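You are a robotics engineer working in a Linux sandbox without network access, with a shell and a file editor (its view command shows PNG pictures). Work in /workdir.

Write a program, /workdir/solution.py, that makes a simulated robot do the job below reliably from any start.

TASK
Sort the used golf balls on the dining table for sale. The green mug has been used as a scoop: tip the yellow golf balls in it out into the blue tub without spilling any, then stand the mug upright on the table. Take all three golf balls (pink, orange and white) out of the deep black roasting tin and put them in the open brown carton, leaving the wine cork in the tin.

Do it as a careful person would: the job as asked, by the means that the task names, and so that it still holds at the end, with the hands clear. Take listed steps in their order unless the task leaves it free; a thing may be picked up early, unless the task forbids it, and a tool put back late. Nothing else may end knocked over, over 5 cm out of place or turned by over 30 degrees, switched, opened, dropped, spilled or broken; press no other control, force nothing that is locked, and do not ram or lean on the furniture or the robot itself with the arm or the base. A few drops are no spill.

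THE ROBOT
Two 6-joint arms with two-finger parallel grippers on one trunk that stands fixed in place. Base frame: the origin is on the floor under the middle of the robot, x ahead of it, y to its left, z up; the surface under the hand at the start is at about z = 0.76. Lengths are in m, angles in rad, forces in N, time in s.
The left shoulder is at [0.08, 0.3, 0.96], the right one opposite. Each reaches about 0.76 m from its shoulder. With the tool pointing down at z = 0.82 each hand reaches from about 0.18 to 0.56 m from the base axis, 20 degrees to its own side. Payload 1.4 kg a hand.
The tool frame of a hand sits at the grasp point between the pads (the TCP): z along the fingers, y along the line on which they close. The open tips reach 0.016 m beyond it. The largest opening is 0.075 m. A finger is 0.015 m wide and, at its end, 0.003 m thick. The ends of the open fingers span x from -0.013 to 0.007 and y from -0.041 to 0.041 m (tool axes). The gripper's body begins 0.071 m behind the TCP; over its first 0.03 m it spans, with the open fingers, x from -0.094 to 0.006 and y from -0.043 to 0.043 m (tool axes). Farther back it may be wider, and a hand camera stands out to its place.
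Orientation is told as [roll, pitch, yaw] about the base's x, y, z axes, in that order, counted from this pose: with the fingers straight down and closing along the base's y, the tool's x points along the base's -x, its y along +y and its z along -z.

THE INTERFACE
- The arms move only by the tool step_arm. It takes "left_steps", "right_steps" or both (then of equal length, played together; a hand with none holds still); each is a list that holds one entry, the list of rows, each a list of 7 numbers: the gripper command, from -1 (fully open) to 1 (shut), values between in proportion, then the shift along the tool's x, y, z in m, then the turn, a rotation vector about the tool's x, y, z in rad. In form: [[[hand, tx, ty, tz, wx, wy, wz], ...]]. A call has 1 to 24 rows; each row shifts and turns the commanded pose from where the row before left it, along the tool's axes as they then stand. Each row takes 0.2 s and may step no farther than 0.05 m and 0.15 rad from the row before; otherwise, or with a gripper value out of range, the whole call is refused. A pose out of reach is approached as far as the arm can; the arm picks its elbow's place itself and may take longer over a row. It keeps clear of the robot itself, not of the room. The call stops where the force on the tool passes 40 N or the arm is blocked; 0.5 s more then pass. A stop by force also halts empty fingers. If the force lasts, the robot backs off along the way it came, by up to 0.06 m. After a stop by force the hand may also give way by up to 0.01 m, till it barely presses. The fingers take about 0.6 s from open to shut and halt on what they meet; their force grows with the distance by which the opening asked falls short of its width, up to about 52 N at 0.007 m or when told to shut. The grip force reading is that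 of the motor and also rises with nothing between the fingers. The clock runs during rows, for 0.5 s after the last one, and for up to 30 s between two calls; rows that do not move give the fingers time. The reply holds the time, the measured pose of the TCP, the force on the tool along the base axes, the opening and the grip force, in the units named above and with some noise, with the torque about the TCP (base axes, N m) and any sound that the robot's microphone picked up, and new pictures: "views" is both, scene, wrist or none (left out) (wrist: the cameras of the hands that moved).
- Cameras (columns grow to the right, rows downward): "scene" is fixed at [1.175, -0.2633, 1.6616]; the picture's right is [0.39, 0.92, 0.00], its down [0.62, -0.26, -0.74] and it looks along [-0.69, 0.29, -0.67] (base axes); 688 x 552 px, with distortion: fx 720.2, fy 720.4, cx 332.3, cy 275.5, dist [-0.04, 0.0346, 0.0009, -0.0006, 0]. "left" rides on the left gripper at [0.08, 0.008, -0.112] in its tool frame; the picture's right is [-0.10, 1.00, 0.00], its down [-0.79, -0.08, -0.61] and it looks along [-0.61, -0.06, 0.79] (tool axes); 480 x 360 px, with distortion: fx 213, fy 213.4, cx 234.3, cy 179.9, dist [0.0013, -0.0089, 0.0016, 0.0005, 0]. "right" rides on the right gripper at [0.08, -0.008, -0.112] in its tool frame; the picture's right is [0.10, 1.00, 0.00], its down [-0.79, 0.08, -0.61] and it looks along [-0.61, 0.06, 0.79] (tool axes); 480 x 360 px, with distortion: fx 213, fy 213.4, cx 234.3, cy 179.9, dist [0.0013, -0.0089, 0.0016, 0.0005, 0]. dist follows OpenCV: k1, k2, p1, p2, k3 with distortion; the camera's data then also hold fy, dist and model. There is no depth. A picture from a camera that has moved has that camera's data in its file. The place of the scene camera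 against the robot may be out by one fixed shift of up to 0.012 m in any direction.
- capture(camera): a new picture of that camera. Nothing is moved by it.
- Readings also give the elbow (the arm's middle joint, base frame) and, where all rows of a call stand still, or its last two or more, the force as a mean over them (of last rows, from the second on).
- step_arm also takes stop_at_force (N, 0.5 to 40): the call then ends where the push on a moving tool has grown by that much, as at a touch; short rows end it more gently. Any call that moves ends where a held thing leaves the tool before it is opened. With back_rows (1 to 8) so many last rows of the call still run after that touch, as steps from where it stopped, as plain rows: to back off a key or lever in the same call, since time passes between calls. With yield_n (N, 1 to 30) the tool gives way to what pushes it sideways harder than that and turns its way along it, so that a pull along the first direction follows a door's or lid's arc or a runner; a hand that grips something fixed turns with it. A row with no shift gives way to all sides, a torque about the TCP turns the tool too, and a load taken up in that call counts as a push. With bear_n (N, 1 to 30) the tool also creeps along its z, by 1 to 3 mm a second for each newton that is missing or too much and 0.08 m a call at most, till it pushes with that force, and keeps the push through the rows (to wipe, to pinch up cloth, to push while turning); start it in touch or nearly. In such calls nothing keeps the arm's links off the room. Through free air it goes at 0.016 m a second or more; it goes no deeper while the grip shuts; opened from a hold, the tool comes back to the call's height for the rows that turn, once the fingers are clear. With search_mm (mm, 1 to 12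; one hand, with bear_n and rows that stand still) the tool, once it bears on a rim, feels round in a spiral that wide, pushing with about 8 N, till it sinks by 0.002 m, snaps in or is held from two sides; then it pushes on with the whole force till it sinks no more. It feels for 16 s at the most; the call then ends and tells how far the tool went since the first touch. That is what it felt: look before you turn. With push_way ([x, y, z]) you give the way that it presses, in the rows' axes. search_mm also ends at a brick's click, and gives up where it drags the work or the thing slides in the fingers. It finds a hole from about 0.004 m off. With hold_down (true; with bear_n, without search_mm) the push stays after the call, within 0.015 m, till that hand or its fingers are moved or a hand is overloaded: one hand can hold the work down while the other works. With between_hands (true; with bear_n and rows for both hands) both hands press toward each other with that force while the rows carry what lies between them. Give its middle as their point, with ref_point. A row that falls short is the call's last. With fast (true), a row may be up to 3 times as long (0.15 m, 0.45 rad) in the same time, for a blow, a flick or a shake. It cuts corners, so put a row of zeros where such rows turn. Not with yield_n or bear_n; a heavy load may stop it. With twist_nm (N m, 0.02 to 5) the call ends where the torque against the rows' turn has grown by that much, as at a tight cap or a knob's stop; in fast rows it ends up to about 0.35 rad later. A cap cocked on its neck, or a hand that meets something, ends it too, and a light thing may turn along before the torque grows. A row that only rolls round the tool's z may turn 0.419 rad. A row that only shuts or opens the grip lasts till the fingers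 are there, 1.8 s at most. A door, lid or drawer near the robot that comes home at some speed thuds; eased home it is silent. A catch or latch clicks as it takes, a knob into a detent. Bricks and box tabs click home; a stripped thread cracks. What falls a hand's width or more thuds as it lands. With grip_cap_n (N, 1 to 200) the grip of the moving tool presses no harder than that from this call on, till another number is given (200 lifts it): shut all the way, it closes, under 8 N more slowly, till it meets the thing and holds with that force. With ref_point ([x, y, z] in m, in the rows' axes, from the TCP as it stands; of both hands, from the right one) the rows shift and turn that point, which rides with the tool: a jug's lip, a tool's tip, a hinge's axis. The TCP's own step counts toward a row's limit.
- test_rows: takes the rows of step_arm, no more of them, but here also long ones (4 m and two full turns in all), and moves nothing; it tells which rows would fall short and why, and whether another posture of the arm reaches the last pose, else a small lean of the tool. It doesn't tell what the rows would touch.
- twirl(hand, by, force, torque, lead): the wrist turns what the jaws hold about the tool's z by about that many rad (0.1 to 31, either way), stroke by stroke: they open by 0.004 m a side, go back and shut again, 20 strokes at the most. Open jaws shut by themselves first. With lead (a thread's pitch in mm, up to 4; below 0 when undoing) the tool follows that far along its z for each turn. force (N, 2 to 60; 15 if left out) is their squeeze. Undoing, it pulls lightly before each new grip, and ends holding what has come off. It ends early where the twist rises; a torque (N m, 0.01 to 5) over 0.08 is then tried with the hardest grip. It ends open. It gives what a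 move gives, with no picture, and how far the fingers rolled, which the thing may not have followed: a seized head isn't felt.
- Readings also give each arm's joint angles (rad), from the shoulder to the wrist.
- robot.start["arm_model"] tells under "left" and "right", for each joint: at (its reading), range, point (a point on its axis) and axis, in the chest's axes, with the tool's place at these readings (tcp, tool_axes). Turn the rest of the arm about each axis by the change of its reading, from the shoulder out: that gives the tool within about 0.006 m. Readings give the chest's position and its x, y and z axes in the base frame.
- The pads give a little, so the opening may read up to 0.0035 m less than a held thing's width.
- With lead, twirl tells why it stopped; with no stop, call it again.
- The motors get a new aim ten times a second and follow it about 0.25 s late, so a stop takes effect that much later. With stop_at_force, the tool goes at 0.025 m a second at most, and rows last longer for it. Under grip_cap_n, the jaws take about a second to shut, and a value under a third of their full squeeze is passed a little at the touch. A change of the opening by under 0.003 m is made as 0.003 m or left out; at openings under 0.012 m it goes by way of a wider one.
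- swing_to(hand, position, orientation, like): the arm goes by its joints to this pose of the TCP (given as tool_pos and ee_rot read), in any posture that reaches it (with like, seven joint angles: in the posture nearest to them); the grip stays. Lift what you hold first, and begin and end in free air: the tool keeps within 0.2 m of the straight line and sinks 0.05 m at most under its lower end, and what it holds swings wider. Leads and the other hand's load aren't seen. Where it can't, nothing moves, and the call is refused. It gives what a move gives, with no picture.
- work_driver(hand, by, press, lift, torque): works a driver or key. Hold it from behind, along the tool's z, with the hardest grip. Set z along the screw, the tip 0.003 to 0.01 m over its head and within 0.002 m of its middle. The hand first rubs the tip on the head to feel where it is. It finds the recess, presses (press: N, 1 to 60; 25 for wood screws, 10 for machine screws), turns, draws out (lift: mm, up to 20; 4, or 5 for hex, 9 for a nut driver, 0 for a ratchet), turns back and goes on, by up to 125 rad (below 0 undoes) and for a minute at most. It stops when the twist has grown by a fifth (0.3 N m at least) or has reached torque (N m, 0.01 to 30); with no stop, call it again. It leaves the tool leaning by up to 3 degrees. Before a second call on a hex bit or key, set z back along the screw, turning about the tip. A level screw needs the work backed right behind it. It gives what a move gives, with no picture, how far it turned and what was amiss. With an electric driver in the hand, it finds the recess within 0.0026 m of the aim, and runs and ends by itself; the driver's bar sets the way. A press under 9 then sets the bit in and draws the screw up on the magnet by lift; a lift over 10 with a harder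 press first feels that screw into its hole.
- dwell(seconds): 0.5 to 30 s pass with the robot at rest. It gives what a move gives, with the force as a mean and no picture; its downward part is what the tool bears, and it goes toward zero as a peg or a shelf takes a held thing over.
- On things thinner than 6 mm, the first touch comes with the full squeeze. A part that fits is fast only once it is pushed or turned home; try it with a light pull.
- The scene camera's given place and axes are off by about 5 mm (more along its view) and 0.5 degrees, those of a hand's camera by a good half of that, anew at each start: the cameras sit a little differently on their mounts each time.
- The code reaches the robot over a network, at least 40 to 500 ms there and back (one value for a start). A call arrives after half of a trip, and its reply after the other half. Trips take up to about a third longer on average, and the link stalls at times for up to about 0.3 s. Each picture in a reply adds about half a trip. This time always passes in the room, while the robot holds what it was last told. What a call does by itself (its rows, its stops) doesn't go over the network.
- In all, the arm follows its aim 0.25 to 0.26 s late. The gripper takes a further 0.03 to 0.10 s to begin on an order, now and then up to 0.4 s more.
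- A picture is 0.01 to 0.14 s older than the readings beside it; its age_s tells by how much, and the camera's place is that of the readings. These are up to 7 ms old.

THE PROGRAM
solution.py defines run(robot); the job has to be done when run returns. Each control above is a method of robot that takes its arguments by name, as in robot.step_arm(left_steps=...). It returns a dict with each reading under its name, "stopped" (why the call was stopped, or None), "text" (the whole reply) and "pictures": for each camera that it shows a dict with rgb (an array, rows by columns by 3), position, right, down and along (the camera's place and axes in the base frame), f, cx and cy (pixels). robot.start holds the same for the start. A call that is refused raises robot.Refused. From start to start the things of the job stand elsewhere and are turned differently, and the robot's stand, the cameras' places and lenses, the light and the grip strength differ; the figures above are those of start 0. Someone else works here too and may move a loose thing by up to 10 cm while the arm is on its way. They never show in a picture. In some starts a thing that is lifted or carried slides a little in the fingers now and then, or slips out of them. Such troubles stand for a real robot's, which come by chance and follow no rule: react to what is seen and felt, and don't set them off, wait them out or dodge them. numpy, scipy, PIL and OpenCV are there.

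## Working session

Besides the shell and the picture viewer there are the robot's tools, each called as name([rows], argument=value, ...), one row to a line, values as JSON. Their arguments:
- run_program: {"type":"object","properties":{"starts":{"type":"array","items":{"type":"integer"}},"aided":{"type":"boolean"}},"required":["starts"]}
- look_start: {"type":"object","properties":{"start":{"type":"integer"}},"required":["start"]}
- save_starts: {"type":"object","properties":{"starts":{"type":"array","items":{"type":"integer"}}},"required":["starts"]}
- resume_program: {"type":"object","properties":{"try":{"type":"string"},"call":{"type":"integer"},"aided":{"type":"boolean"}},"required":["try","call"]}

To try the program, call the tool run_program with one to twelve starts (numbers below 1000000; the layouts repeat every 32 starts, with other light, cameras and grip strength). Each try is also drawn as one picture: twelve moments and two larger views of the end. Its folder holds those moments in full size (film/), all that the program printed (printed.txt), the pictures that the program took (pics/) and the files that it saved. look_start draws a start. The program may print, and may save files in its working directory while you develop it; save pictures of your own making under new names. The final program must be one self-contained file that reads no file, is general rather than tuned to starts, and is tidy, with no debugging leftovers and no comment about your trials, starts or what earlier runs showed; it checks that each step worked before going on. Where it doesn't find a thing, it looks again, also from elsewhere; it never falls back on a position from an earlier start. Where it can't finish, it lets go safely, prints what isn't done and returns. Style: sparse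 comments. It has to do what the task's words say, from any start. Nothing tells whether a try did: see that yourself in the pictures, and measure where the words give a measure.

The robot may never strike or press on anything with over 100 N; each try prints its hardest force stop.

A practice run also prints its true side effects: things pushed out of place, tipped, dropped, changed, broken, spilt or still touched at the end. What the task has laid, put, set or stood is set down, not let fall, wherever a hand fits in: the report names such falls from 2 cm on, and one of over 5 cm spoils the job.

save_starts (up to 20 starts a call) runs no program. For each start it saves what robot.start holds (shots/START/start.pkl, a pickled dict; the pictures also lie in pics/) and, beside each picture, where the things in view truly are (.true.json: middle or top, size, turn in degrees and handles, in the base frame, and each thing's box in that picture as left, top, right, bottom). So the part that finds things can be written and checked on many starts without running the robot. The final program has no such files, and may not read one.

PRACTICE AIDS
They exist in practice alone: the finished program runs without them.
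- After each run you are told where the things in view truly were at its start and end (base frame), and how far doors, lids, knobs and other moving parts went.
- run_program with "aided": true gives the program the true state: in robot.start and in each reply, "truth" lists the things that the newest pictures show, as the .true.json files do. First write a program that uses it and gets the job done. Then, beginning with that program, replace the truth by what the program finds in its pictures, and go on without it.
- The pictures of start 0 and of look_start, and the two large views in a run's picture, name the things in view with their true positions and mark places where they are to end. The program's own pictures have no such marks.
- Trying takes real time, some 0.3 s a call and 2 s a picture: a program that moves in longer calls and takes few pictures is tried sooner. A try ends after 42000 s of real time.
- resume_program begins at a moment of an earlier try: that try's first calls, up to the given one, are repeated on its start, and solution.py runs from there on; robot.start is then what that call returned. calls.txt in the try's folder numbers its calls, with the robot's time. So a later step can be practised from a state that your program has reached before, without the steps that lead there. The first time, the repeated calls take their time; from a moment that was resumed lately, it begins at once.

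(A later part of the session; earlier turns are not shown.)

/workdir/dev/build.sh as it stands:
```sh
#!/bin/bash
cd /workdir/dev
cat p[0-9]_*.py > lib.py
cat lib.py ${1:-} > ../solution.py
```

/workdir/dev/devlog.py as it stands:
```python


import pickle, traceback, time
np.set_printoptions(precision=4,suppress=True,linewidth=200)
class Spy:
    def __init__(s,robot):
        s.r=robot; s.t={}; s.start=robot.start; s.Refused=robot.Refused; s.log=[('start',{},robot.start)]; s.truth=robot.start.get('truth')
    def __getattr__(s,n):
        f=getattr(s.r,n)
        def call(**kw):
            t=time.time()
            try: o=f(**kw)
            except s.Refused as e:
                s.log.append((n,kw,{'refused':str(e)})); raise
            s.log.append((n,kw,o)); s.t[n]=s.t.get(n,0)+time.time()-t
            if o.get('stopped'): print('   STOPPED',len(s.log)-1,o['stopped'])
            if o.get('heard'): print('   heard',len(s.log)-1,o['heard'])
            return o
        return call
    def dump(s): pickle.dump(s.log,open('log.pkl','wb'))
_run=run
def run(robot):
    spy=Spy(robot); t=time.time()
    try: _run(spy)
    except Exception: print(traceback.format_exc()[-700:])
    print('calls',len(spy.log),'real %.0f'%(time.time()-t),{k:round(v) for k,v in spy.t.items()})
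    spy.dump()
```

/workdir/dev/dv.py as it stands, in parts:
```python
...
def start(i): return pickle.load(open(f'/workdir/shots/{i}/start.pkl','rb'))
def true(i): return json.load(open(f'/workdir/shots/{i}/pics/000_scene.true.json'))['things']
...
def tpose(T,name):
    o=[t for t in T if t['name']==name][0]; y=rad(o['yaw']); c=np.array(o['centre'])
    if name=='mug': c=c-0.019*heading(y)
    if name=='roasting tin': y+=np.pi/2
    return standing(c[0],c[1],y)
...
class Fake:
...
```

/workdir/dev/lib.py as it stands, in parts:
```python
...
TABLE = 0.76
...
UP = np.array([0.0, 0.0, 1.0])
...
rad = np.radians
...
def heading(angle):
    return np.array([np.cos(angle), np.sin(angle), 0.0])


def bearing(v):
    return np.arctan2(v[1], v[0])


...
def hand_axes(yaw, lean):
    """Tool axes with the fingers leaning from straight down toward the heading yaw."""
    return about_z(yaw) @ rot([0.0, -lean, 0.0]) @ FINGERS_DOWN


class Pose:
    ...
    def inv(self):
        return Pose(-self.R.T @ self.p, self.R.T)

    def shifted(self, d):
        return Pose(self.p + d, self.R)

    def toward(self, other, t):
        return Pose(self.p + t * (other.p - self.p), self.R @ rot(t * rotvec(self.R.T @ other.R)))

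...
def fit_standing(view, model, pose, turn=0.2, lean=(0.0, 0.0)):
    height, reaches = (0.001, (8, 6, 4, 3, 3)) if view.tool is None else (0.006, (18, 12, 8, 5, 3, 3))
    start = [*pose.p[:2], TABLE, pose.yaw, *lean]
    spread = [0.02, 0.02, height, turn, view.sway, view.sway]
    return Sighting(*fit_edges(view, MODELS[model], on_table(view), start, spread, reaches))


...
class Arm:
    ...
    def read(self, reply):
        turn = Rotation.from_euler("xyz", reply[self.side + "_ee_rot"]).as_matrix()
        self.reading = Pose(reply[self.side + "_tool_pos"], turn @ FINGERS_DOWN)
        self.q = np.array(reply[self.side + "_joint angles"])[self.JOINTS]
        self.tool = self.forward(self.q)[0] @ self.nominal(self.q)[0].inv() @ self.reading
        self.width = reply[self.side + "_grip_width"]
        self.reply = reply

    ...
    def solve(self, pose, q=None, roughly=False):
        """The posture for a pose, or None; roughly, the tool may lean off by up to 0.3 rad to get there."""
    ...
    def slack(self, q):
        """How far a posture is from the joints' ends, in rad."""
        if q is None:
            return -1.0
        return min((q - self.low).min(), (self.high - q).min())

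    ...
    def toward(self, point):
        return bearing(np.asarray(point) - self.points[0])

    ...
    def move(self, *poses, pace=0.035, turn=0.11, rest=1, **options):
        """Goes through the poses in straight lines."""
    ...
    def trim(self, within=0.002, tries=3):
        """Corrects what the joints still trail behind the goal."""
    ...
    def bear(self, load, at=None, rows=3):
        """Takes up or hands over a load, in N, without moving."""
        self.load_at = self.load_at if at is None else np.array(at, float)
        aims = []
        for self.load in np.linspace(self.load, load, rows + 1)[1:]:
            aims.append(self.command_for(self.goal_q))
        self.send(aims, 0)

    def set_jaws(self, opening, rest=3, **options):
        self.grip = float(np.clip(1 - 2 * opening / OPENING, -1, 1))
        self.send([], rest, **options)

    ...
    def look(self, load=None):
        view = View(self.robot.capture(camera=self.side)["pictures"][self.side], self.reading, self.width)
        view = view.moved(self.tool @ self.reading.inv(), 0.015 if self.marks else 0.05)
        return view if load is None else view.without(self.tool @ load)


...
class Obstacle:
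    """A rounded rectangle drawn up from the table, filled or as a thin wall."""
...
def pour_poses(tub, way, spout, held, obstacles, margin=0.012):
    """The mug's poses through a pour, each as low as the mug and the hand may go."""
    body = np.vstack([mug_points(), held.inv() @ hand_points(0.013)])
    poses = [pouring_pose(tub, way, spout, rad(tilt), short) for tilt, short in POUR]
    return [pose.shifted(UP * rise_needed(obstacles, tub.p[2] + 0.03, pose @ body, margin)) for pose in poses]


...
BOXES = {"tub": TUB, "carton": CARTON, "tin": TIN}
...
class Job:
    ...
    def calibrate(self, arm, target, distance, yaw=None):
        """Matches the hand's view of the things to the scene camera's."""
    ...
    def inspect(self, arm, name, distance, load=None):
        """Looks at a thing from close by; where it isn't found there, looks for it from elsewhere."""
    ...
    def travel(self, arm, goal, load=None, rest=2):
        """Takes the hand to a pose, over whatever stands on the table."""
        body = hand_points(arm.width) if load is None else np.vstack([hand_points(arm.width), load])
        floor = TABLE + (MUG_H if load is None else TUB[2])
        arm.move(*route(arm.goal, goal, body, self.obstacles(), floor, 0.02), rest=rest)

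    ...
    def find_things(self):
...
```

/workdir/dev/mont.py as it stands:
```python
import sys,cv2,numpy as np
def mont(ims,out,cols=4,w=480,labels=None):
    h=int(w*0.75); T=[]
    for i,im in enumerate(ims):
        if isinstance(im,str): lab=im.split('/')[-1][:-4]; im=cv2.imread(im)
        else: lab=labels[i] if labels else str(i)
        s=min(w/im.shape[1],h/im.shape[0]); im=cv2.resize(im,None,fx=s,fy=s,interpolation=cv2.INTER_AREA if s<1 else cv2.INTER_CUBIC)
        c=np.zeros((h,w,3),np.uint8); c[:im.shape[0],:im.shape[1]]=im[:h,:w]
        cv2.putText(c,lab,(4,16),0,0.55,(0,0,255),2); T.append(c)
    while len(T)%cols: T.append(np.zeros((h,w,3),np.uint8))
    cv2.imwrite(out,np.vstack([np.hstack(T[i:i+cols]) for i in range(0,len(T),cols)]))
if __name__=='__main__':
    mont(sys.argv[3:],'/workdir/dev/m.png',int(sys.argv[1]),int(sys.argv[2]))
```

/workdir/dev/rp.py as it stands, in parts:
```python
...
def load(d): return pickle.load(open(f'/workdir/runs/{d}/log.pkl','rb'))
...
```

```bash
cd /workdir/dev; mkdir -p old_handle; cp p*.py old_handle/; cat > t21.py <<'EOF'
from dv import *
def rim_grip(b,lean,z=0.078):
    return Pose(0.0355*heading(b)+0.0035*heading(b+np.pi/2)+z*UP,hand_axes(b+np.pi/2,lean))
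for i in (0,1,4,7,12,13,16,17,21,26,29):
    st=start(i); T=true(i); A=Arm(Fake(st),'right')
    try: P={k:tpose(T,n) for k,n in dict(mug='mug',tub='clean-ball tub',carton='sale carton',tin='roasting tin').items()}
    except IndexError: continue
    obs=[Obstacle(BOXES[k],P[k],k=='tub') for k in BOXES]
    ball=[t for t in T if 'golf' in t['name'] and t['centre'][2]>.8]
    bb=[round(np.degrees(bearing(P['mug'].inv()@np.array(t['centre'])))) for t in ball]
    print(i,'mug',P['mug'].p[:2],round(np.degrees(P['mug'].yaw)),'tub',P['tub'].p[:2],'ball bearing',bb,'facing %.0f'%np.degrees(A.toward(P['tub'].p)))
    for lean in (25,35,42,50):
        s='  lean %d pick'%lean
        for b in (90,120,150): s+=' %.2f'%A.slack(A.solve(P['mug']@rim_grip(rad(b),rad(lean))))
        b=rad(100); held=rim_grip(b,rad(lean)).inv(); s+=' | pour'
        for way in (80,95,110,125,140):
            poses=pour_poses(P['tub'],rad(way),b,held,obs); q=None; sl=[]
            for p in poses:
                q=A.solve(p@held.inv(),q); sl.append(A.slack(q))
            s+='  %d: %5.2f/%5.2f h%3.0f'%(way,min(sl[:-1]),sl[-1],(poses[8].p[2]-TABLE)*1e3)
        print(s)
EOF
./build.sh; python3 t21.py
```

```text
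0 mug [ 0.541 -0.235] 180 tub [0.572 0.028] ball bearing [73] facing 33
  lean 25 pick 1.00 0.89 0.61 | pour  80: -1.00/-1.00 h101  95: -1.00/-1.00 h109  110: -1.00/-1.00 h109  125: -1.00/-1.00 h109  140: -1.00/-1.00 h109
  lean 35 pick 1.31 1.19 0.81 | pour  80: -1.00/-1.00 h109  95: -1.00/-1.00 h109  110: -1.00/-1.00 h109  125: -1.00/-1.00 h109  140: -1.00/-1.00 h103
  lean 42 pick 1.15 1.19 0.90 | pour  80: -1.00/-1.00 h109  95: -1.00/-1.00 h109  110: -1.00/-1.00 h109  125: -1.00/-1.00 h107  140: -1.00/ 0.04 h 97
  lean 50 pick 0.99 1.12 0.77 | pour  80: -1.00/-1.00 h109  95: -1.00/-1.00 h109  110:  0.08/-1.00 h108  125:  0.20/-1.00 h 97  140: -1.00/ 0.09 h 97
1 mug [ 0.5599 -0.343 ] 174 tub [ 0.58  -0.174] ball bearing [70] facing 14
  lean 25 pick 0.94 0.78 0.40 | pour  80: -1.00/-1.00 h 98  95: -1.00/-1.00 h 98  110: -1.00/-1.00 h 97  125: -1.00/-1.00 h 97  140: -1.00/-1.00 h 97
  lean 35 pick 1.27 1.06 0.63 | pour  80: -1.00/-1.00 h 98  95: -1.00/-1.00 h 98  110: -1.00/-1.00 h 97  125: -1.00/-1.00 h 97  140: -1.00/-1.00 h 97
  lean 42 pick 1.26 1.12 0.75 | pour  80: -1.00/-1.00 h 98  95: -1.00/-1.00 h 98  110:  0.00/-1.00 h 97  125: -1.00/-1.00 h 97  140: -1.00/-1.00 h 97
  lean 50 pick 1.09 1.03 0.73 | pour  80: -1.00/-1.00 h 98  95:  0.02/-1.00 h 98  110: -1.00/-1.00 h 97  125: -1.00/-1.00 h 97  140: -1.00/-1.00 h 97
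4 mug [ 0.55  -0.238] -177 tub [ 0.556 -0.112] ball bearing [74] facing 21
  lean 25 pick 0.97 0.83 0.52 | pour  80: -1.00/-1.00 h 98  95: -1.00/-1.00 h 98  110: -1.00/-1.00 h 98  125: -1.00/-1.00 h 97  140: -1.00/-1.00 h 97
  lean 35 pick 1.30 1.13 0.72 | pour  80: -1.00/-1.00 h 98  95: -1.00/-1.00 h 98  110: -1.00/-1.00 h 98  125: -1.00/-1.00 h 97  140: -1.00/-1.00 h 97
  lean 42 pick 1.21 1.15 0.85 | pour  80: -1.00/-1.00 h 98  95: -1.00/-1.00 h 98  110: -1.00/-1.00 h 98  125: -1.00/-1.00 h 97  140: -1.00/-1.00 h 97
  lean 50 pick 1.04 1.07 0.75 | pour  80: -1.00/-1.00 h 98  95: -1.00/-1.00 h 98  110: -1.00/-1.00 h 98  125: -1.00/-1.00 h 97  140: -1.00/-1.00 h 97
7 mug [ 0.542  -0.2053] 179 tub [0.575 0.056] ball bearing [75] facing 35
  lean 25 pick 0.99 0.90 0.63 | pour  80: -1.00/-1.00 h101  95: -1.00/-1.00 h109  110: -1.00/-1.00 h109  125: -1.00/-1.00 h109  140: -1.00/-1.00 h109
  lean 35 pick 1.31 1.21 0.86 | pour  80: -1.00/-1.00 h109  95: -1.00/-1.00 h109  110: -1.00/-1.00 h109  125: -1.00/-1.00 h109  140: -1.00/-1.00 h 97
  lean 42 pick 1.17 1.24 0.94 | pour  80: -1.00/-1.00 h109  95: -1.00/-1.00 h109  110: -1.00/-1.00 h109  125: -1.00/-1.00 h105  140: -1.00/ 0.03 h 97
  lean 50 pick 1.01 1.16 0.81 | pour  80: -1.00/-1.00 h109  95: -1.00/-1.00 h109  110:  0.06/-1.00 h107  125:  0.19/-1.00 h 97  140: -1.00/ 0.08 h 97
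12 mug [ 0.5489 -0.2793] 173 tub [ 0.573 -0.111] ball bearing [74] facing 20
  lean 25 pick 0.99 0.89 0.61 | pour  80: -1.00/-1.00 h 98  95: -1.00/-1.00 h 98  110: -1.00/-1.00 h 97  125: -1.00/-1.00 h 97  140: -1.00/-1.00 h 97
  lean 35 pick 1.31 1.19 0.83 | pour  80: -1.00/-1.00 h 98  95: -1.00/-1.00 h 98  110: -1.00/-1.00 h 97  125: -1.00/-1.00 h 97  140: -1.00/-1.00 h 97
  lean 42 pick 1.17 1.21 0.92 | pour  80: -1.00/-1.00 h 98  95: -1.00/-1.00 h 98  110:  0.05/-1.00 h 97  125:  0.02/-1.00 h 97  140: -1.00/-1.00 h 97
  lean 50 pick 1.01 1.15 0.79 | pour  80: -1.00/-1.00 h 98  95:  0.02/-1.00 h 98  110:  0.06/-1.00 h 97  125:  0.01/-1.00 h 97  140: -1.00/-1.00 h 97
13 mug [ 0.5169 -0.3127] 175 tub [ 0.537 -0.144] ball bearing [75] facing 18
  lean 25 pick 1.07 0.94 0.67 | pour  80: -1.00/-1.00 h 98  95: -1.00/-1.00 h 98  110: -1.00/-1.00 h 98  125: -1.00/-1.00 h 97  140: -1.00/-1.00 h 97
  lean 35 pick 1.18 1.21 0.82 | pour  80: -1.00/-1.00 h 98  95: -1.00/-1.00 h 98  110: -1.00/-1.00 h 98  125: -1.00/-1.00 h 97  140: -1.00/-1.00 h 97
  lean 42 pick 1.03 1.13 0.87 | pour  80: -1.00/-1.00 h 98  95: -1.00/-1.00 h 98  110: -1.00/-1.00 h 98  125: -1.00/-1.00 h 97  140: -1.00/-1.00 h 97
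  lean 50 pick 0.87 1.05 0.74 | pour  80: -1.00/-1.00 h 98  95: -1.00/-1.00 h 98  110: -1.00/-1.00 h 98  125: -1.00/-1.00 h 97  140: -1.00/-1.00 h 97
16 mug [ 0.561  -0.2073] -178 tub [0.567 0.023] ball bearing [71] facing 33
  lean 25 pick 0.93 0.79 0.42 | pour  80: -1.00/-1.00 h101  95: -1.00/-1.00 h101  110: -1.00/-1.00 h101  125: -1.00/-1.00 h 97  140: -1.00/-1.00 h 97
  lean 35 pick 1.26 1.08 0.70 | pour  80: -1.00/-1.00 h101  95: -1.00/-1.00 h101  110: -1.00/-1.00 h100  125: -1.00/-1.00 h 97  140: -1.00/-1.00 h 97
  lean 42 pick 1.28 1.20 0.85 | pour  80: -1.00/-1.00 h100  95: -1.00/-1.00 h100  110: -1.00/-1.00 h 98  125:  0.14/-1.00 h 97  140: -1.00/ 0.04 h 97
  lean 50 pick 1.11 1.14 0.78 | pour  80: -1.00/-1.00 h100  95: -1.00/-1.00 h 98  110:  0.08/-1.00 h 98  125:  0.20/-1.00 h 97  140: -1.00/ 0.07 h 97
17 mug [ 0.543 -0.191] -177 tub [ 0.549 -0.037] ball bearing [70] facing 28
  lean 25 pick 0.98 0.87 0.59 | pour  80: -1.00/-1.00 h 98  95: -1.00/-1.00 h 98  110: -1.00/-1.00 h 98  125: -1.00/-1.00 h 97  140: -1.00/-1.00 h 97
  lean 35 pick 1.30 1.18 0.81 | pour  80: -1.00/-1.00 h 98  95: -1.00/-1.00 h 98  110: -1.00/-1.00 h 98  125:  0.07/-1.00 h 97  140: -1.00/-1.00 h 97
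  lean 42 pick 1.20 1.22 0.92 | pour  80: -1.00/-1.00 h 98  95: -1.00/-1.00 h 98  110: -1.00/-1.00 h 98  125:  0.08/-1.00 h 97  140: -1.00/-1.00 h 97
  lean 50 pick 1.04 1.15 0.79 | pour  80: -1.00/-1.00 h 98  95: -1.00/-1.00 h 98  110:  0.10/-1.00 h 98  125:  0.07/-1.00 h 97  140:  0.01/-1.00 h 97
21 mug [ 0.569  -0.2753] 176 tub [ 0.593 -0.145] ball bearing [73] facing 16
  lean 25 pick 0.93 0.77 0.39 | pour  80: -1.00/-1.00 h 98  95: -1.00/-1.00 h 98  110: -1.00/-1.00 h 98  125: -1.00/-1.00 h 97  140: -1.00/-1.00 h 97
  lean 35 pick 1.25 1.07 0.67 | pour  80: -1.00/-1.00 h 98  95: -1.00/-1.00 h 98  110:  0.06/-1.00 h 98  125: -1.00/-1.00 h 97  140: -1.00/-1.00 h 97
  lean 42 pick 1.28 1.18 0.81 | pour  80: -1.00/-1.00 h 98  95: -1.00/-1.00 h 98  110:  0.08/-1.00 h 98  125: -1.00/-1.00 h 97  140: -1.00/-1.00 h 97
  lean 50 pick 1.11 1.11 0.77 | pour  80: -1.00/-1.00 h 98  95:  0.08/-1.00 h 98  110:  0.08/-1.00 h 98  125:  0.02/-1.00 h 97  140: -1.00/-1.00 h 97
26 mug [ 0.5209 -0.3543] 173 tub [ 0.564 -0.097] ball bearing [72] facing 22
  lean 25 pick 1.04 0.90 0.60 | pour  80: -1.00/-1.00 h107  95: -1.00/-1.00 h109  110: -1.00/-1.00 h109  125: -1.00/-1.00 h109  140: -1.00/-1.00 h108
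  lean 35 pick 1.22 1.16 0.75 | pour  80: -1.00/-1.00 h109  95: -1.00/-1.00 h109  110: -1.00/-1.00 h109  125: -1.00/-1.00 h107  140: -1.00/-1.00 h 97
  lean 42 pick 1.07 1.10 0.85 | pour  80: -1.00/-1.00 h109  95: -1.00/-1.00 h109  110:  0.08/-1.00 h108  125:  0.02/-1.00 h 97  140: -1.00/-1.00 h 97
  lean 50 pick 0.92 1.01 0.72 | pour  80: -1.00/-1.00 h109  95: -1.00/-1.00 h109  110:  0.09/-1.00 h 97  125:  0.00/-1.00 h 97  140: -1.00/-1.00 h 97
29 mug [ 0.5589 -0.17  ] -174 tub [0.553 0.035] ball bearing [72] facing 34
  lean 25 pick 0.91 0.73 0.33 | pour  80: -1.00/-1.00 h101  95: -1.00/-1.00 h101  110: -1.00/-1.00 h101  125: -1.00/-1.00 h 98  140: -1.00/-1.00 h 97
  lean 35 pick 1.22 1.04 0.65 | pour  80: -1.00/-1.00 h101  95: -1.00/-1.00 h101  110: -1.00/-1.00 h 98  125: -1.00/-1.00 h 98  140: -1.00/-1.00 h 97
  lean 42 pick 1.31 1.21 0.80 | pour  80: -1.00/-1.00 h100  95: -1.00/-1.00 h 98  110: -1.00/-1.00 h 98  125:  0.12/-1.00 h 98  140: -1.00/ 0.02 h 97
  lean 50 pick 1.14 1.14 0.79 | pour  80: -1.00/-1.00 h100  95: -1.00/-1.00 h 98  110:  0.06/-1.00 h 98  125:  0.19/-1.00 h 98  140: -1.00/ 0.06 h 97
```

```bash
cd /workdir/dev; cat > t21.py <<'EOF'
from dv import *
def rim_grip(b,lean,z=0.078):
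    return Pose(0.0355*heading(b)+0.0035*heading(b+np.pi/2)+z*UP,hand_axes(b+np.pi/2,lean))
for i in (0,1,4,13,26):
    st=start(i); T=true(i); A=Arm(Fake(st),'right')
    P={k:tpose(T,n) for k,n in dict(mug='mug',tub='clean-ball tub',carton='sale carton',tin='roasting tin').items()}
    obs=[Obstacle(BOXES[k],P[k],k=='tub') for k in BOXES]
    f=A.toward(P['tub'].p)
    print(i,'facing %.0f'%np.degrees(f))
    for lean,skew in ((30,35),(30,50),(40,20),(40,30),(40,40),(48,20),(48,30)):
        s='  lean %d skew %d'%(lean,skew)
        b=rad(135); held=rim_grip(b,rad(lean)).inv()
        for way in (60,75,90,105):
            poses=pour_poses(P['tub'],f+rad(way),b-rad(skew),held,obs); q=None; sl=[]
            for p in poses:
                q=A.solve(p@held.inv(),q); sl.append(A.slack(q))
            s+='  %d: %5.2f/%5.2f h%3.0f'%(way,min(sl[:-1]),sl[-1],(poses[8].p[2]-TABLE)*1e3)
        print(s)
EOF
python3 t21.py
```

```text
0 facing 33
  lean 30 skew 35  60: -1.00/-1.00 h126  75: -1.00/-1.00 h126  90: -1.00/-1.00 h126  105: -1.00/-1.00 h109
  lean 30 skew 50  60: -1.00/-1.00 h130  75: -1.00/-1.00 h130  90: -1.00/-1.00 h129  105: -1.00/-1.00 h115
  lean 40 skew 20  60: -1.00/-1.00 h112  75: -1.00/-1.00 h112  90: -1.00/-1.00 h110  105: -1.00/-1.00 h 97
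  lean 40 skew 30  60: -1.00/-1.00 h113  75: -1.00/-1.00 h113  90: -1.00/-1.00 h110  105: -1.00/-1.00 h 98
  lean 40 skew 40  60: -1.00/-1.00 h113  75: -1.00/-1.00 h113  90: -1.00/ 0.14 h108  105: -1.00/-1.00 h 97
  lean 48 skew 20  60: -1.00/-1.00 h105  75:  0.28/ 0.04 h105  90: -1.00/ 0.02 h 97  105: -1.00/ 0.01 h 97
  lean 48 skew 30  60: -1.00/-1.00 h103  75: -1.00/-1.00 h103  90: -1.00/ 0.11 h 97  105: -1.00/ 0.01 h 98
1 facing 14
  lean 30 skew 35  60: -1.00/-1.00 h 98  75: -1.00/-1.00 h105  90: -1.00/-1.00 h105  105: -1.00/-1.00 h105
  lean 30 skew 50  60: -1.00/-1.00 h109  75: -1.00/-1.00 h113  90: -1.00/ 0.06 h113  105: -1.00/-1.00 h113
  lean 40 skew 20  60: -1.00/-1.00 h 98  75:  0.11/-1.00 h 98  90:  0.26/-1.00 h 98  105: -1.00/-1.00 h 97
  lean 40 skew 30  60: -1.00/-1.00 h 98  75:  0.16/ 0.04 h 98  90:  0.35/-1.00 h 98  105: -1.00/-1.00 h 98
  lean 40 skew 40  60: -1.00/-1.00 h 98  75: -1.00/-1.00 h 98  90:  0.07/ 0.19 h 97  105: -1.00/-1.00 h 97
  lean 48 skew 20  60: -1.00/-1.00 h 98  75:  0.25/ 0.04 h 98  90:  0.31/ 0.02 h 98  105:  0.14/ 0.01 h 97
  lean 48 skew 30  60: -1.00/-1.00 h 98  75:  0.28/ 0.17 h 98  90:  0.41/ 0.13 h 98  105: -1.00/ 0.01 h 98
4 facing 21
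  lean 30 skew 35  60: -1.00/-1.00 h 98  75: -1.00/-1.00 h104  90: -1.00/-1.00 h105  105: -1.00/-1.00 h105
  lean 30 skew 50  60: -1.00/-1.00 h 98  75: -1.00/-1.00 h112  90: -1.00/ 0.05 h113  105: -1.00/-1.00 h113
  lean 40 skew 20  60: -1.00/-1.00 h 98  75:  0.11/-1.00 h 98  90:  0.27/-1.00 h 98  105: -1.00/-1.00 h 97
  lean 40 skew 30  60: -1.00/-1.00 h 98  75:  0.16/ 0.04 h 98  90:  0.35/-1.00 h 98  105: -1.00/-1.00 h 98
  lean 40 skew 40  60: -1.00/-1.00 h 98  75: -1.00/-1.00 h 98  90:  0.20/ 0.20 h 98  105: -1.00/-1.00 h 97
  lean 48 skew 20  60: -1.00/-1.00 h 98  75:  0.25/ 0.04 h 98  90:  0.31/ 0.02 h 98  105:  0.22/ 0.01 h 97
  lean 48 skew 30  60: -1.00/-1.00 h 98  75:  0.28/ 0.17 h 98  90:  0.41/ 0.13 h 98  105: -1.00/ 0.01 h 98
13 facing 18
  lean 30 skew 35  60: -1.00/-1.00 h102  75: -1.00/-1.00 h105  90:  0.16/-1.00 h105  105: -1.00/-1.00 h105
  lean 30 skew 50  60: -1.00/-1.00 h110  75: -1.00/-1.00 h113  90: -1.00/ 0.05 h113  105: -1.00/-1.00 h112
  lean 40 skew 20  60: -1.00/-1.00 h 98  75:  0.10/-1.00 h 98  90:  0.27/-1.00 h 98  105:  0.19/-1.00 h 97
  lean 40 skew 30  60: -1.00/-1.00 h 98  75:  0.15/ 0.03 h 98  90:  0.33/-1.00 h 98  105: -1.00/-1.00 h 97
  lean 40 skew 40  60: -1.00/-1.00 h 98  75:  0.23/-1.00 h 98  90:  0.34/ 0.22 h 97  105: -1.00/-1.00 h 97
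  lean 48 skew 20  60:  0.09/-1.00 h 98  75:  0.23/ 0.05 h 98  90:  0.32/ 0.02 h 98  105:  0.23/ 0.01 h 97
  lean 48 skew 30  60: -1.00/-1.00 h 98  75:  0.27/ 0.16 h 98  90:  0.43/ 0.14 h 98  105:  0.19/ 0.02 h 97
26 facing 22
  lean 30 skew 35  60: -1.00/-1.00 h126  75: -1.00/-1.00 h126  90: -1.00/-1.00 h126  105: -1.00/-1.00 h117
  lean 30 skew 50  60: -1.00/-1.00 h130  75: -1.00/-1.00 h130  90: -1.00/ 0.06 h128  105: -1.00/-1.00 h115
  lean 40 skew 20  60: -1.00/-1.00 h112  75:  0.12/-1.00 h112  90:  0.26/-1.00 h110  105: -1.00/-1.00 h 97
  lean 40 skew 30  60: -1.00/-1.00 h113  75:  0.16/ 0.04 h113  90:  0.31/-1.00 h110  105: -1.00/-1.00 h 97
  lean 40 skew 40  60: -1.00/-1.00 h113  75: -1.00/-1.00 h113  90: -1.00/ 0.19 h109  105: -1.00/-1.00 h 97
  lean 48 skew 20  60: -1.00/-1.00 h105  75:  0.25/ 0.04 h105  90:  0.31/ 0.02 h 97  105: -1.00/ 0.01 h 97
  lean 48 skew 30  60: -1.00/-1.00 h103  75:  0.29/ 0.18 h103  90:  0.41/ 0.13 h 98  105: -1.00/ 0.01 h 97
```

```bash
cd /workdir/dev; cat > x_rim.py <<'EOF'

def rim_grip(b,lean,z=0.078):
    return Pose(0.035*heading(b)+0.0035*heading(b+np.pi/2)+z*UP,hand_axes(b+np.pi/2,lean))
def tr(o):
    m=[t for t in o['truth'] if t['name']=='mug'][0]
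    return '(%s y%d t%d)'%(' '.join(str(int(c*1e3)) for c in m['centre']),m['yaw'],m['tilt']),m
def run(robot):
    job=Job(robot); arm=job.right
    job.find_things()
    job.calibrate(arm, np.array([0.52, -0.1, TABLE]), 0.42, 0.1)
    job.calibrate(arm, job.places["tub"].p + 0.04 * UP, 0.28)
    y=[t for t in robot.start['truth'] if t['name']=='mug'][0]['centre'][1]
    trials=[(140,45,.078),(140,45,.07)] if y<-.33 else [(120,45,.078),(140,35,.078)] if y<-.26 else [(140,45,.085),(100,45,.078)]
    for b,lean,z in trials:
        try:
            job.inspect(arm,'mug',0.26); mug=job.places['mug']; grip=rim_grip(rad(b),rad(lean),z); out=[]
            arm.set_jaws(0.022,0)
            for k,up in enumerate((0.07,0.118-z,0)):
                if k==0: job.travel(arm,mug@grip.shifted(up*UP),rest=1)
                else: arm.move(mug@grip.shifted(up*UP),pace=0.012)
                arm.trim()
                s=fit_standing(arm.look(),'mug',mug,0.01)
                out.append('%s fit %s met %.2f'%(tr(robot.log[-1][2])[0],(s.pose.p*1e3).round(),s.met))
                if k<2: mug=s.pose
            arm.set_jaws(0.0,5,grip_cap_n=200); arm.look(); out.append('shut %.1f %s'%(arm.width*1e3,tr(robot.log[-1][2])[0]))
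            held=grip.inv(); arm.bear(4.0,held@[0.003,0,0.045]); arm.move(arm.goal.shifted(0.018*UP),pace=0.006,rest=2)
            print(b,lean,z,' | '.join(out)); out=[]
            for cap in (200,20,10,6,3):
                o=robot.step_arm(right_steps=[[[1,0,0,0,0,0,0]]*(4 if cap<200 else 1)],grip_cap_n=cap,views='both' if cap==200 else 'wrist')
                t,m=tr(o)
                out.append('%.0fN w%.1f %s'%(o['right_grip_force'],o['right_grip_width']*1e3,t))
                if o['stopped'] or m['foot_top_z'][0]<0.762: break
            print('     ',' | '.join(out))
            arm.read(o)
            if o['stopped']: arm.aim=arm.reading
            arm.bear(0.0); arm.move(arm.goal.shifted(-0.018*UP),pace=0.005)
        except Trouble as e:
            print(b,lean,z,e)
        arm.set_jaws(0.022,4,grip_cap_n=200); arm.move(arm.goal.shifted(0.07*UP),pace=0.015)
EOF
cat x_rim.py devlog.py > x_tmp.py; ./build.sh x_tmp.py
```

```text
(no output)
```

run_program(starts=[97,12,114], aided=true)

```text
start 97: the program ran to its end; ended at 91 s after 56 calls; force stops 0; side effects: none; picture: runs/015_start97/film.png
truly, at the start (base frame, m): mug middle [0.541, -0.341, 0.807], turned 174.0 degrees; clean-ball tub middle [0.58, -0.174, 0.782], turned -96.0 degrees; muddy golf ball middle [0.563, -0.331, 0.788], turned -82.0 degrees; golf ball middle [0.554, -0.355, 0.822], turned 15.0 degrees; dining table top [0.538, -0.089, 0.76], turned -96.0 degrees; muddy golf ball middle [0.489, 0.117, 0.785], turned -96.0 degrees; sale carton middle [0.449, -0.13, 0.782], turned -90.0 degrees; muddy golf ball middle [0.628, 0.103, 0.785], turned -96.0 degrees; muddy golf ball middle [0.558, 0.11, 0.785], turned -96.0 degrees; roasting tin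 middle [0.555, 0.11, 0.797], turned -96.0 degrees; monoxide detector test button middle [0.736, 0.178, 0.797], slid to -0.0 (shut 0.0, open 0.003); vacuum sealer start button middle [0.662, -0.694, 0.882], slid to -0.0 (shut 0.0, open 0.003); wine cork middle [0.661, 0.034, 0.786], turned -96.0 degrees; muddy golf ball middle [0.765, 0.346, 0.784], turned -10.0 degrees; monoxide detector middle [0.771, 0.204, 0.777], turned -96.0 degrees; vacuum sealer stop button middle [0.656, -0.754, 0.882], slid to -0.0 (shut 0.0, open 0.003)
truly, at the end (base frame, m): mug middle [0.535, -0.34, 0.807], turned 162.0 degrees; clean-ball tub middle [0.58, -0.174, 0.782], turned -96.0 degrees; golf ball middle [0.546, -0.357, 0.822], turned 2.0 degrees; dining table top [0.538, -0.089, 0.76], turned -96.0 degrees; muddy golf ball middle [0.489, 0.117, 0.785], turned -96.0 degrees; sale carton middle [0.449, -0.13, 0.782], turned -90.0 degrees; muddy golf ball middle [0.628, 0.103, 0.785], turned -96.0 degrees; muddy golf ball middle [0.558, 0.11, 0.785], turned -96.0 degrees; food pouch middle [0.727, -0.42, 0.767]; label printer balls button middle [0.796, -0.287, 0.812], slid to -0.0 (shut 0.0, open 0.003); label printer wine button middle [0.8, -0.251, 0.812], slid to -0.0 (shut 0.0, open 0.003); label printer power switch middle [0.828, -0.298, 0.814], turned to -9.0 degrees (shut -9.0, open 9.0); label printer freezer button middle [0.803, -0.215, 0.812], slid to -0.0 (shut 0.0, open 0.003); twenty pence coin middle [0.72, -0.137, 0.765], turned 129.0 degrees; label printer middle [0.796, -0.251, 0.797], turned -96.0 degrees; twenty pence coin middle [0.75, -0.14, 0.765], turned 129.0 degrees
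truly, parts that move: monoxide detector test button slides from 0 (shut) to 3 (open) mm: -0 at the start, -0 to -0 on the way, -0 at the end; vacuum sealer start button slides from 0 (shut) to 3 (open) mm: -0 at the start, -0 to -0 on the way, -0 at the end; vacuum sealer stop button slides from 0 (shut) to 3 (open) mm: -0 at the start, -0 to -0 on the way, -0 at the end; label printer balls button slides from 0 (shut) to 3 (open) mm: -0 at the start, -0 to -0 on the way, -0 at the end; label printer wine button slides from 0 (shut) to 3 (open) mm: -0 at the start, -0 to -0 on the way, -0 at the end; label printer power switch turns from -9 (shut) to 9 (open) degrees: -9 at the start, -9 to -9 on the way, -9 at the end; label printer freezer button slides from 0 (shut) to 3 (open) mm: -0 at the start, -0 to -0 on the way, -0 at the end; label printer roll cover turns from 0 (shut) to 100 (open) degrees: -0 at the start, -0 to -0 on the way, -0 at the end
140 45 0.078 (541 -341 807 y174 t0) fit [ 565. -349.  764.] met 0.91 | (541 -341 807 y174 t0) fit [ 565. -350.  766.] met 0.63 | (541 -341 807 y174 t0) fit [ 566. -347.  763.] met 0.63 | shut 8.5 (544 -336 808 y169 t1)
      51N w8.5 (545 -338 820 y169 t0) | 21N w8.5 (546 -338 821 y169 t1) | 11N w8.7 (548 -339 823 y169 t2) | 7N w9.2 (549 -338 820 y168 t5) | 6N w9.2 (549 -338 820 y168 t5)
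140 45 0.07 (541 -341 807 y167 t0) fit [ 565. -352.  765.] met 0.86 | (541 -341 807 y167 t0) fit [ 565. -352.  766.] met 0.65 | (541 -341 807 y167 t0) fit [ 567. -349.  763.] met 0.60 | shut 9.9 (543 -341 808 y165 t0)
      51N w9.2 (540 -339 815 y163 t1) | 22N w9.4 (541 -338 817 y163 t2) | 11N w9.7 (541 -339 818 y163 t2) | 6N w9.9 (542 -339 816 y162 t4) | 6N w9.9 (542 -339 816 y162 t4)
calls 57 real 196 {'step_arm': 170, 'capture': 20}

start 12: the program ran to its end; ended at 72 s after 56 calls; force stops 0; side effects: none; picture: runs/015_start12/film.png
truly, at the start (base frame, m): mug middle [0.53, -0.277, 0.807], turned 173.0 degrees; clean-ball tub middle [0.573, -0.111, 0.782], turned -97.0 degrees; muddy golf ball middle [0.553, -0.267, 0.788], turned -83.0 degrees; golf ball middle [0.544, -0.291, 0.822], turned 14.0 degrees; dining table top [0.532, -0.025, 0.76], turned -97.0 degrees; muddy golf ball middle [0.485, 0.181, 0.785], turned -97.0 degrees; sale carton middle [0.441, -0.091, 0.782], turned -99.0 degrees; muddy golf ball middle [0.624, 0.165, 0.785], turned -97.0 degrees; muddy golf ball middle [0.555, 0.173, 0.785], turned -97.0 degrees; roasting tin middle [0.552, 0.174, 0.797], turned -97.0 degrees; wine cork middle [0.657, 0.096, 0.786], turned -97.0 degrees; food pouch middle [0.715, -0.358, 0.767]; monoxide detector test button middle [0.734, 0.239, 0.797], slid to -0.0 (shut 0.0, open 0.003); monoxide detector middle [0.769, 0.264, 0.777], turned -97.0 degrees; muddy golf ball middle [0.766, 0.407, 0.784], turned -11.0 degrees; label printer balls button middle [0.787, -0.227, 0.812], slid to -0.0 (shut 0.0, open 0.003)
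truly, at the end (base frame, m): mug middle [0.534, -0.263, 0.807], turned 146.0 degrees; clean-ball tub middle [0.573, -0.111, 0.782], turned -97.0 degrees; muddy golf ball middle [0.561, -0.275, 0.788], turned -76.0 degrees; golf ball middle [0.535, -0.271, 0.822], turned -94.0 degrees; dining table top [0.532, -0.025, 0.76], turned -97.0 degrees; muddy golf ball middle [0.485, 0.181, 0.785], turned -97.0 degrees; sale carton middle [0.441, -0.091, 0.782], turned -99.0 degrees; muddy golf ball middle [0.624, 0.165, 0.785], turned -97.0 degrees; muddy golf ball middle [0.555, 0.173, 0.785], turned -97.0 degrees; food pouch middle [0.715, -0.358, 0.767]; label printer balls button middle [0.787, -0.227, 0.812], slid to -0.0 (shut 0.0, open 0.003); label printer wine button middle [0.791, -0.191, 0.812], slid to -0.0 (shut 0.0, open 0.003); label printer power switch middle [0.818, -0.238, 0.814], turned to -9.0 degrees (shut -9.0, open 9.0); label printer freezer button middle [0.795, -0.155, 0.812], slid to -0.0 (shut 0.0, open 0.003); twenty pence coin middle [0.712, -0.076, 0.765], turned 128.0 degrees; label printer middle [0.787, -0.191, 0.797], turned -97.0 degrees
truly, parts that move: monoxide detector test button slides from 0 (shut) to 3 (open) mm: -0 at the start, -0 to -0 on the way, -0 at the end; label printer balls button slides from 0 (shut) to 3 (open) mm: -0 at the start, -0 to -0 on the way, -0 at the end; label printer wine button slides from 0 (shut) to 3 (open) mm: -0 at the start, -0 to -0 on the way, -0 at the end; vacuum sealer start button slides from 0 (shut) to 3 (open) mm: -0 at the start, -0 to -0 on the way, -0 at the end; label printer power switch turns from -9 (shut) to 9 (open) degrees: -9 at the start, -9 to -9 on the way, -9 at the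 end; label printer freezer button slides from 0 (shut) to 3 (open) mm: -0 at the start, -0 to -0 on the way, -0 at the end
120 45 0.078 (530 -277 807 y173 t0) fit [ 539. -286.  762.] met 0.84 | (530 -277 807 y173 t0) fit [ 539. -285.  762.] met 0.90 | (530 -277 807 y173 t0) fit [ 541. -286.  760.] met 0.68 | shut 9.0 (539 -266 809 y160 t4)
      60N w8.0 (533 -264 815 y158 t5) | 16N w7.7 (537 -264 813 y155 t7)
140 35 0.078 (536 -265 807 y152 t0) fit [ 543. -282.  761.] met 0.78 | (536 -265 807 y152 t0) fit [ 543. -280.  761.] met 0.72 | (536 -265 807 y152 t0) fit [ 542. -280.  762.] met 0.70 | shut 7.4 (541 -260 808 y146 t1)
      60N w7.4 (542 -260 822 y146 t1) | 20N w7.7 (542 -260 821 y146 t1) | 12N w8.0 (542 -260 822 y146 t1) | 7N w8.0 (543 -261 822 y146 t1) | 7N w8.0 (543 -261 822 y146 t1)
calls 57 real 162 {'step_arm': 142, 'capture': 14}

start 114: the program ran to its end; ended at 94 s after 54 calls; force stops 0; side effects: none; picture: runs/015_start114/film.png
truly, at the start (base frame, m): mug middle [0.529, -0.225, 0.807], turned 177.0 degrees; clean-ball tub middle [0.574, -0.033, 0.782], turned 83.0 degrees; golf ball middle [0.543, -0.239, 0.822], turned 17.0 degrees; dining table top [0.516, 0.026, 0.76], turned -93.0 degrees; muddy golf ball middle [0.457, 0.23, 0.785], turned -93.0 degrees; sale carton middle [0.437, -0.049, 0.782], turned -93.0 degrees; muddy golf ball middle [0.597, 0.222, 0.785], turned -93.0 degrees; muddy golf ball middle [0.527, 0.226, 0.785], turned -93.0 degrees; roasting tin middle [0.524, 0.226, 0.797], turned -93.0 degrees; wine cork middle [0.633, 0.155, 0.786], turned -93.0 degrees; monoxide detector test button middle [0.702, 0.302, 0.797], slid to -0.0 (shut 0.0, open 0.003); food pouch middle [0.718, -0.295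, 0.767]; monoxide detector middle [0.736, 0.33, 0.777], turned -93.0 degrees; battery tester middle [0.72, 0.184, 0.777], turned -93.0 degrees; vacuum sealer start button middle [0.665, -0.573, 0.882], slid to -0.0 (shut 0.0, open 0.003); monoxide detector battery flap middle [0.763, 0.328, 0.798], turned to -0.0 degrees (shut 0.0, open 120.0)
truly, at the end (base frame, m): mug middle [0.533, -0.23, 0.807], turned 166.0 degrees; clean-ball tub middle [0.574, -0.033, 0.782], turned 83.0 degrees; golf ball middle [0.539, -0.242, 0.822], turned -6.0 degrees; dining table top [0.516, 0.026, 0.76], turned -93.0 degrees; muddy golf ball middle [0.457, 0.23, 0.785], turned -93.0 degrees; sale carton middle [0.437, -0.049, 0.782], turned -93.0 degrees; muddy golf ball middle [0.597, 0.222, 0.785], turned -93.0 degrees; muddy golf ball middle [0.527, 0.226, 0.785], turned -93.0 degrees; food pouch middle [0.718, -0.295, 0.767]; label printer balls button middle [0.782, -0.16, 0.812], slid to -0.0 (shut 0.0, open 0.003); label printer wine button middle [0.784, -0.124, 0.812], slid to -0.0 (shut 0.0, open 0.003); label printer power switch middle [0.814, -0.17, 0.814], turned to -9.0 degrees (shut -9.0, open 9.0); label printer freezer button middle [0.786, -0.088, 0.812], slid to -0.0 (shut 0.0, open 0.003); vacuum sealer start button middle [0.665, -0.573, 0.882], slid to -0.0 (shut 0.0, open 0.003); twenty pence coin middle [0.699, -0.013, 0.765], turned 131.0 degrees; label printer middle [0.781, -0.124, 0.797], turned -93.0 degrees
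truly, parts that move: monoxide detector test button slides from 0 (shut) to 3 (open) mm: -0 at the start, -0 to -0 on the way, -0 at the end; vacuum sealer start button slides from 0 (shut) to 3 (open) mm: -0 at the start, -0 to -0 on the way, -0 at the end; monoxide detector battery flap turns from 0 (shut) to 120 (open) degrees: -0 at the start, -0 to -0 on the way, -0 at the end; label printer balls button slides from 0 (shut) to 3 (open) mm: -0 at the start, -0 to -0 on the way, -0 at the end; vacuum sealer stop button slides from 0 (shut) to 3 (open) mm: -0 at the start, -0 to -0 on the way, -0 at the end; label printer wine button slides from 0 (shut) to 3 (open) mm: -0 at the start, -0 to -0 on the way, -0 at the end; label printer power switch turns from -9 (shut) to 9 (open) degrees: -9 at the start, -9 to -9 on the way, -9 at the end; label printer freezer button slides from 0 (shut) to 3 (open) mm: -0 at the start, -0 to -0 on the way, -0 at the end
140 45 0.085 (529 -225 807 y177 t0) fit [ 542. -224.  760.] met 0.92 | (529 -225 807 y177 t0) fit [ 542. -225.  760.] met 0.66 | (529 -225 807 y177 t0) fit [ 544. -221.  757.] met 0.67 | shut 6.3 (527 -227 808 y-178 t1)
      55N w6.3 (526 -228 818 y-178 t1) | 23N w6.3 (527 -230 818 y-178 t2) | 13N w6.9 (528 -231 816 y-177 t4) | 7N w8.3 (532 -235 810 y-177 t11)
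100 45 0.078 (537 -239 807 y180 t0) fit [ 548. -232.  760.] met 1.00 | (537 -239 807 y180 t0) fit [ 548. -230.  759.] met 0.89 | (537 -239 807 y180 t0) fit [ 551. -228.  755.] met 0.58 | shut 6.3 (546 -229 809 y167 t3)
      55N w6.3 (532 -230 810 y167 t3)
calls 55 real 196 {'step_arm': 167, 'capture': 24}
```

```bash
cd /workdir/dev; cat > t22.py <<'EOF'
from dv import *
ims=[];labs=[]
for d in ['015_start97','015_start12']:
    log=pickle.load(open(f'/workdir/runs/{d}/log.pkl','rb')); c=0
    for i,(n,kw,o) in enumerate(log):
        if i>(8 if '97' in d else 30) and o.get('pictures') and c<6 and (n=='capture' or kw.get('views')=='both'):
            k='scene' if 'scene' in o['pictures'] else 'right'
            im=o['pictures'][k]['rgb'][:,:,::-1]
            ims.append(im if k=='right' else im[260:530,0:360]); labs.append(f'{d} {i}'); c+=1
mont(ims,'m.png',3,520,labs)
EOF
python3 t22.py
```

```text
(no output)
```

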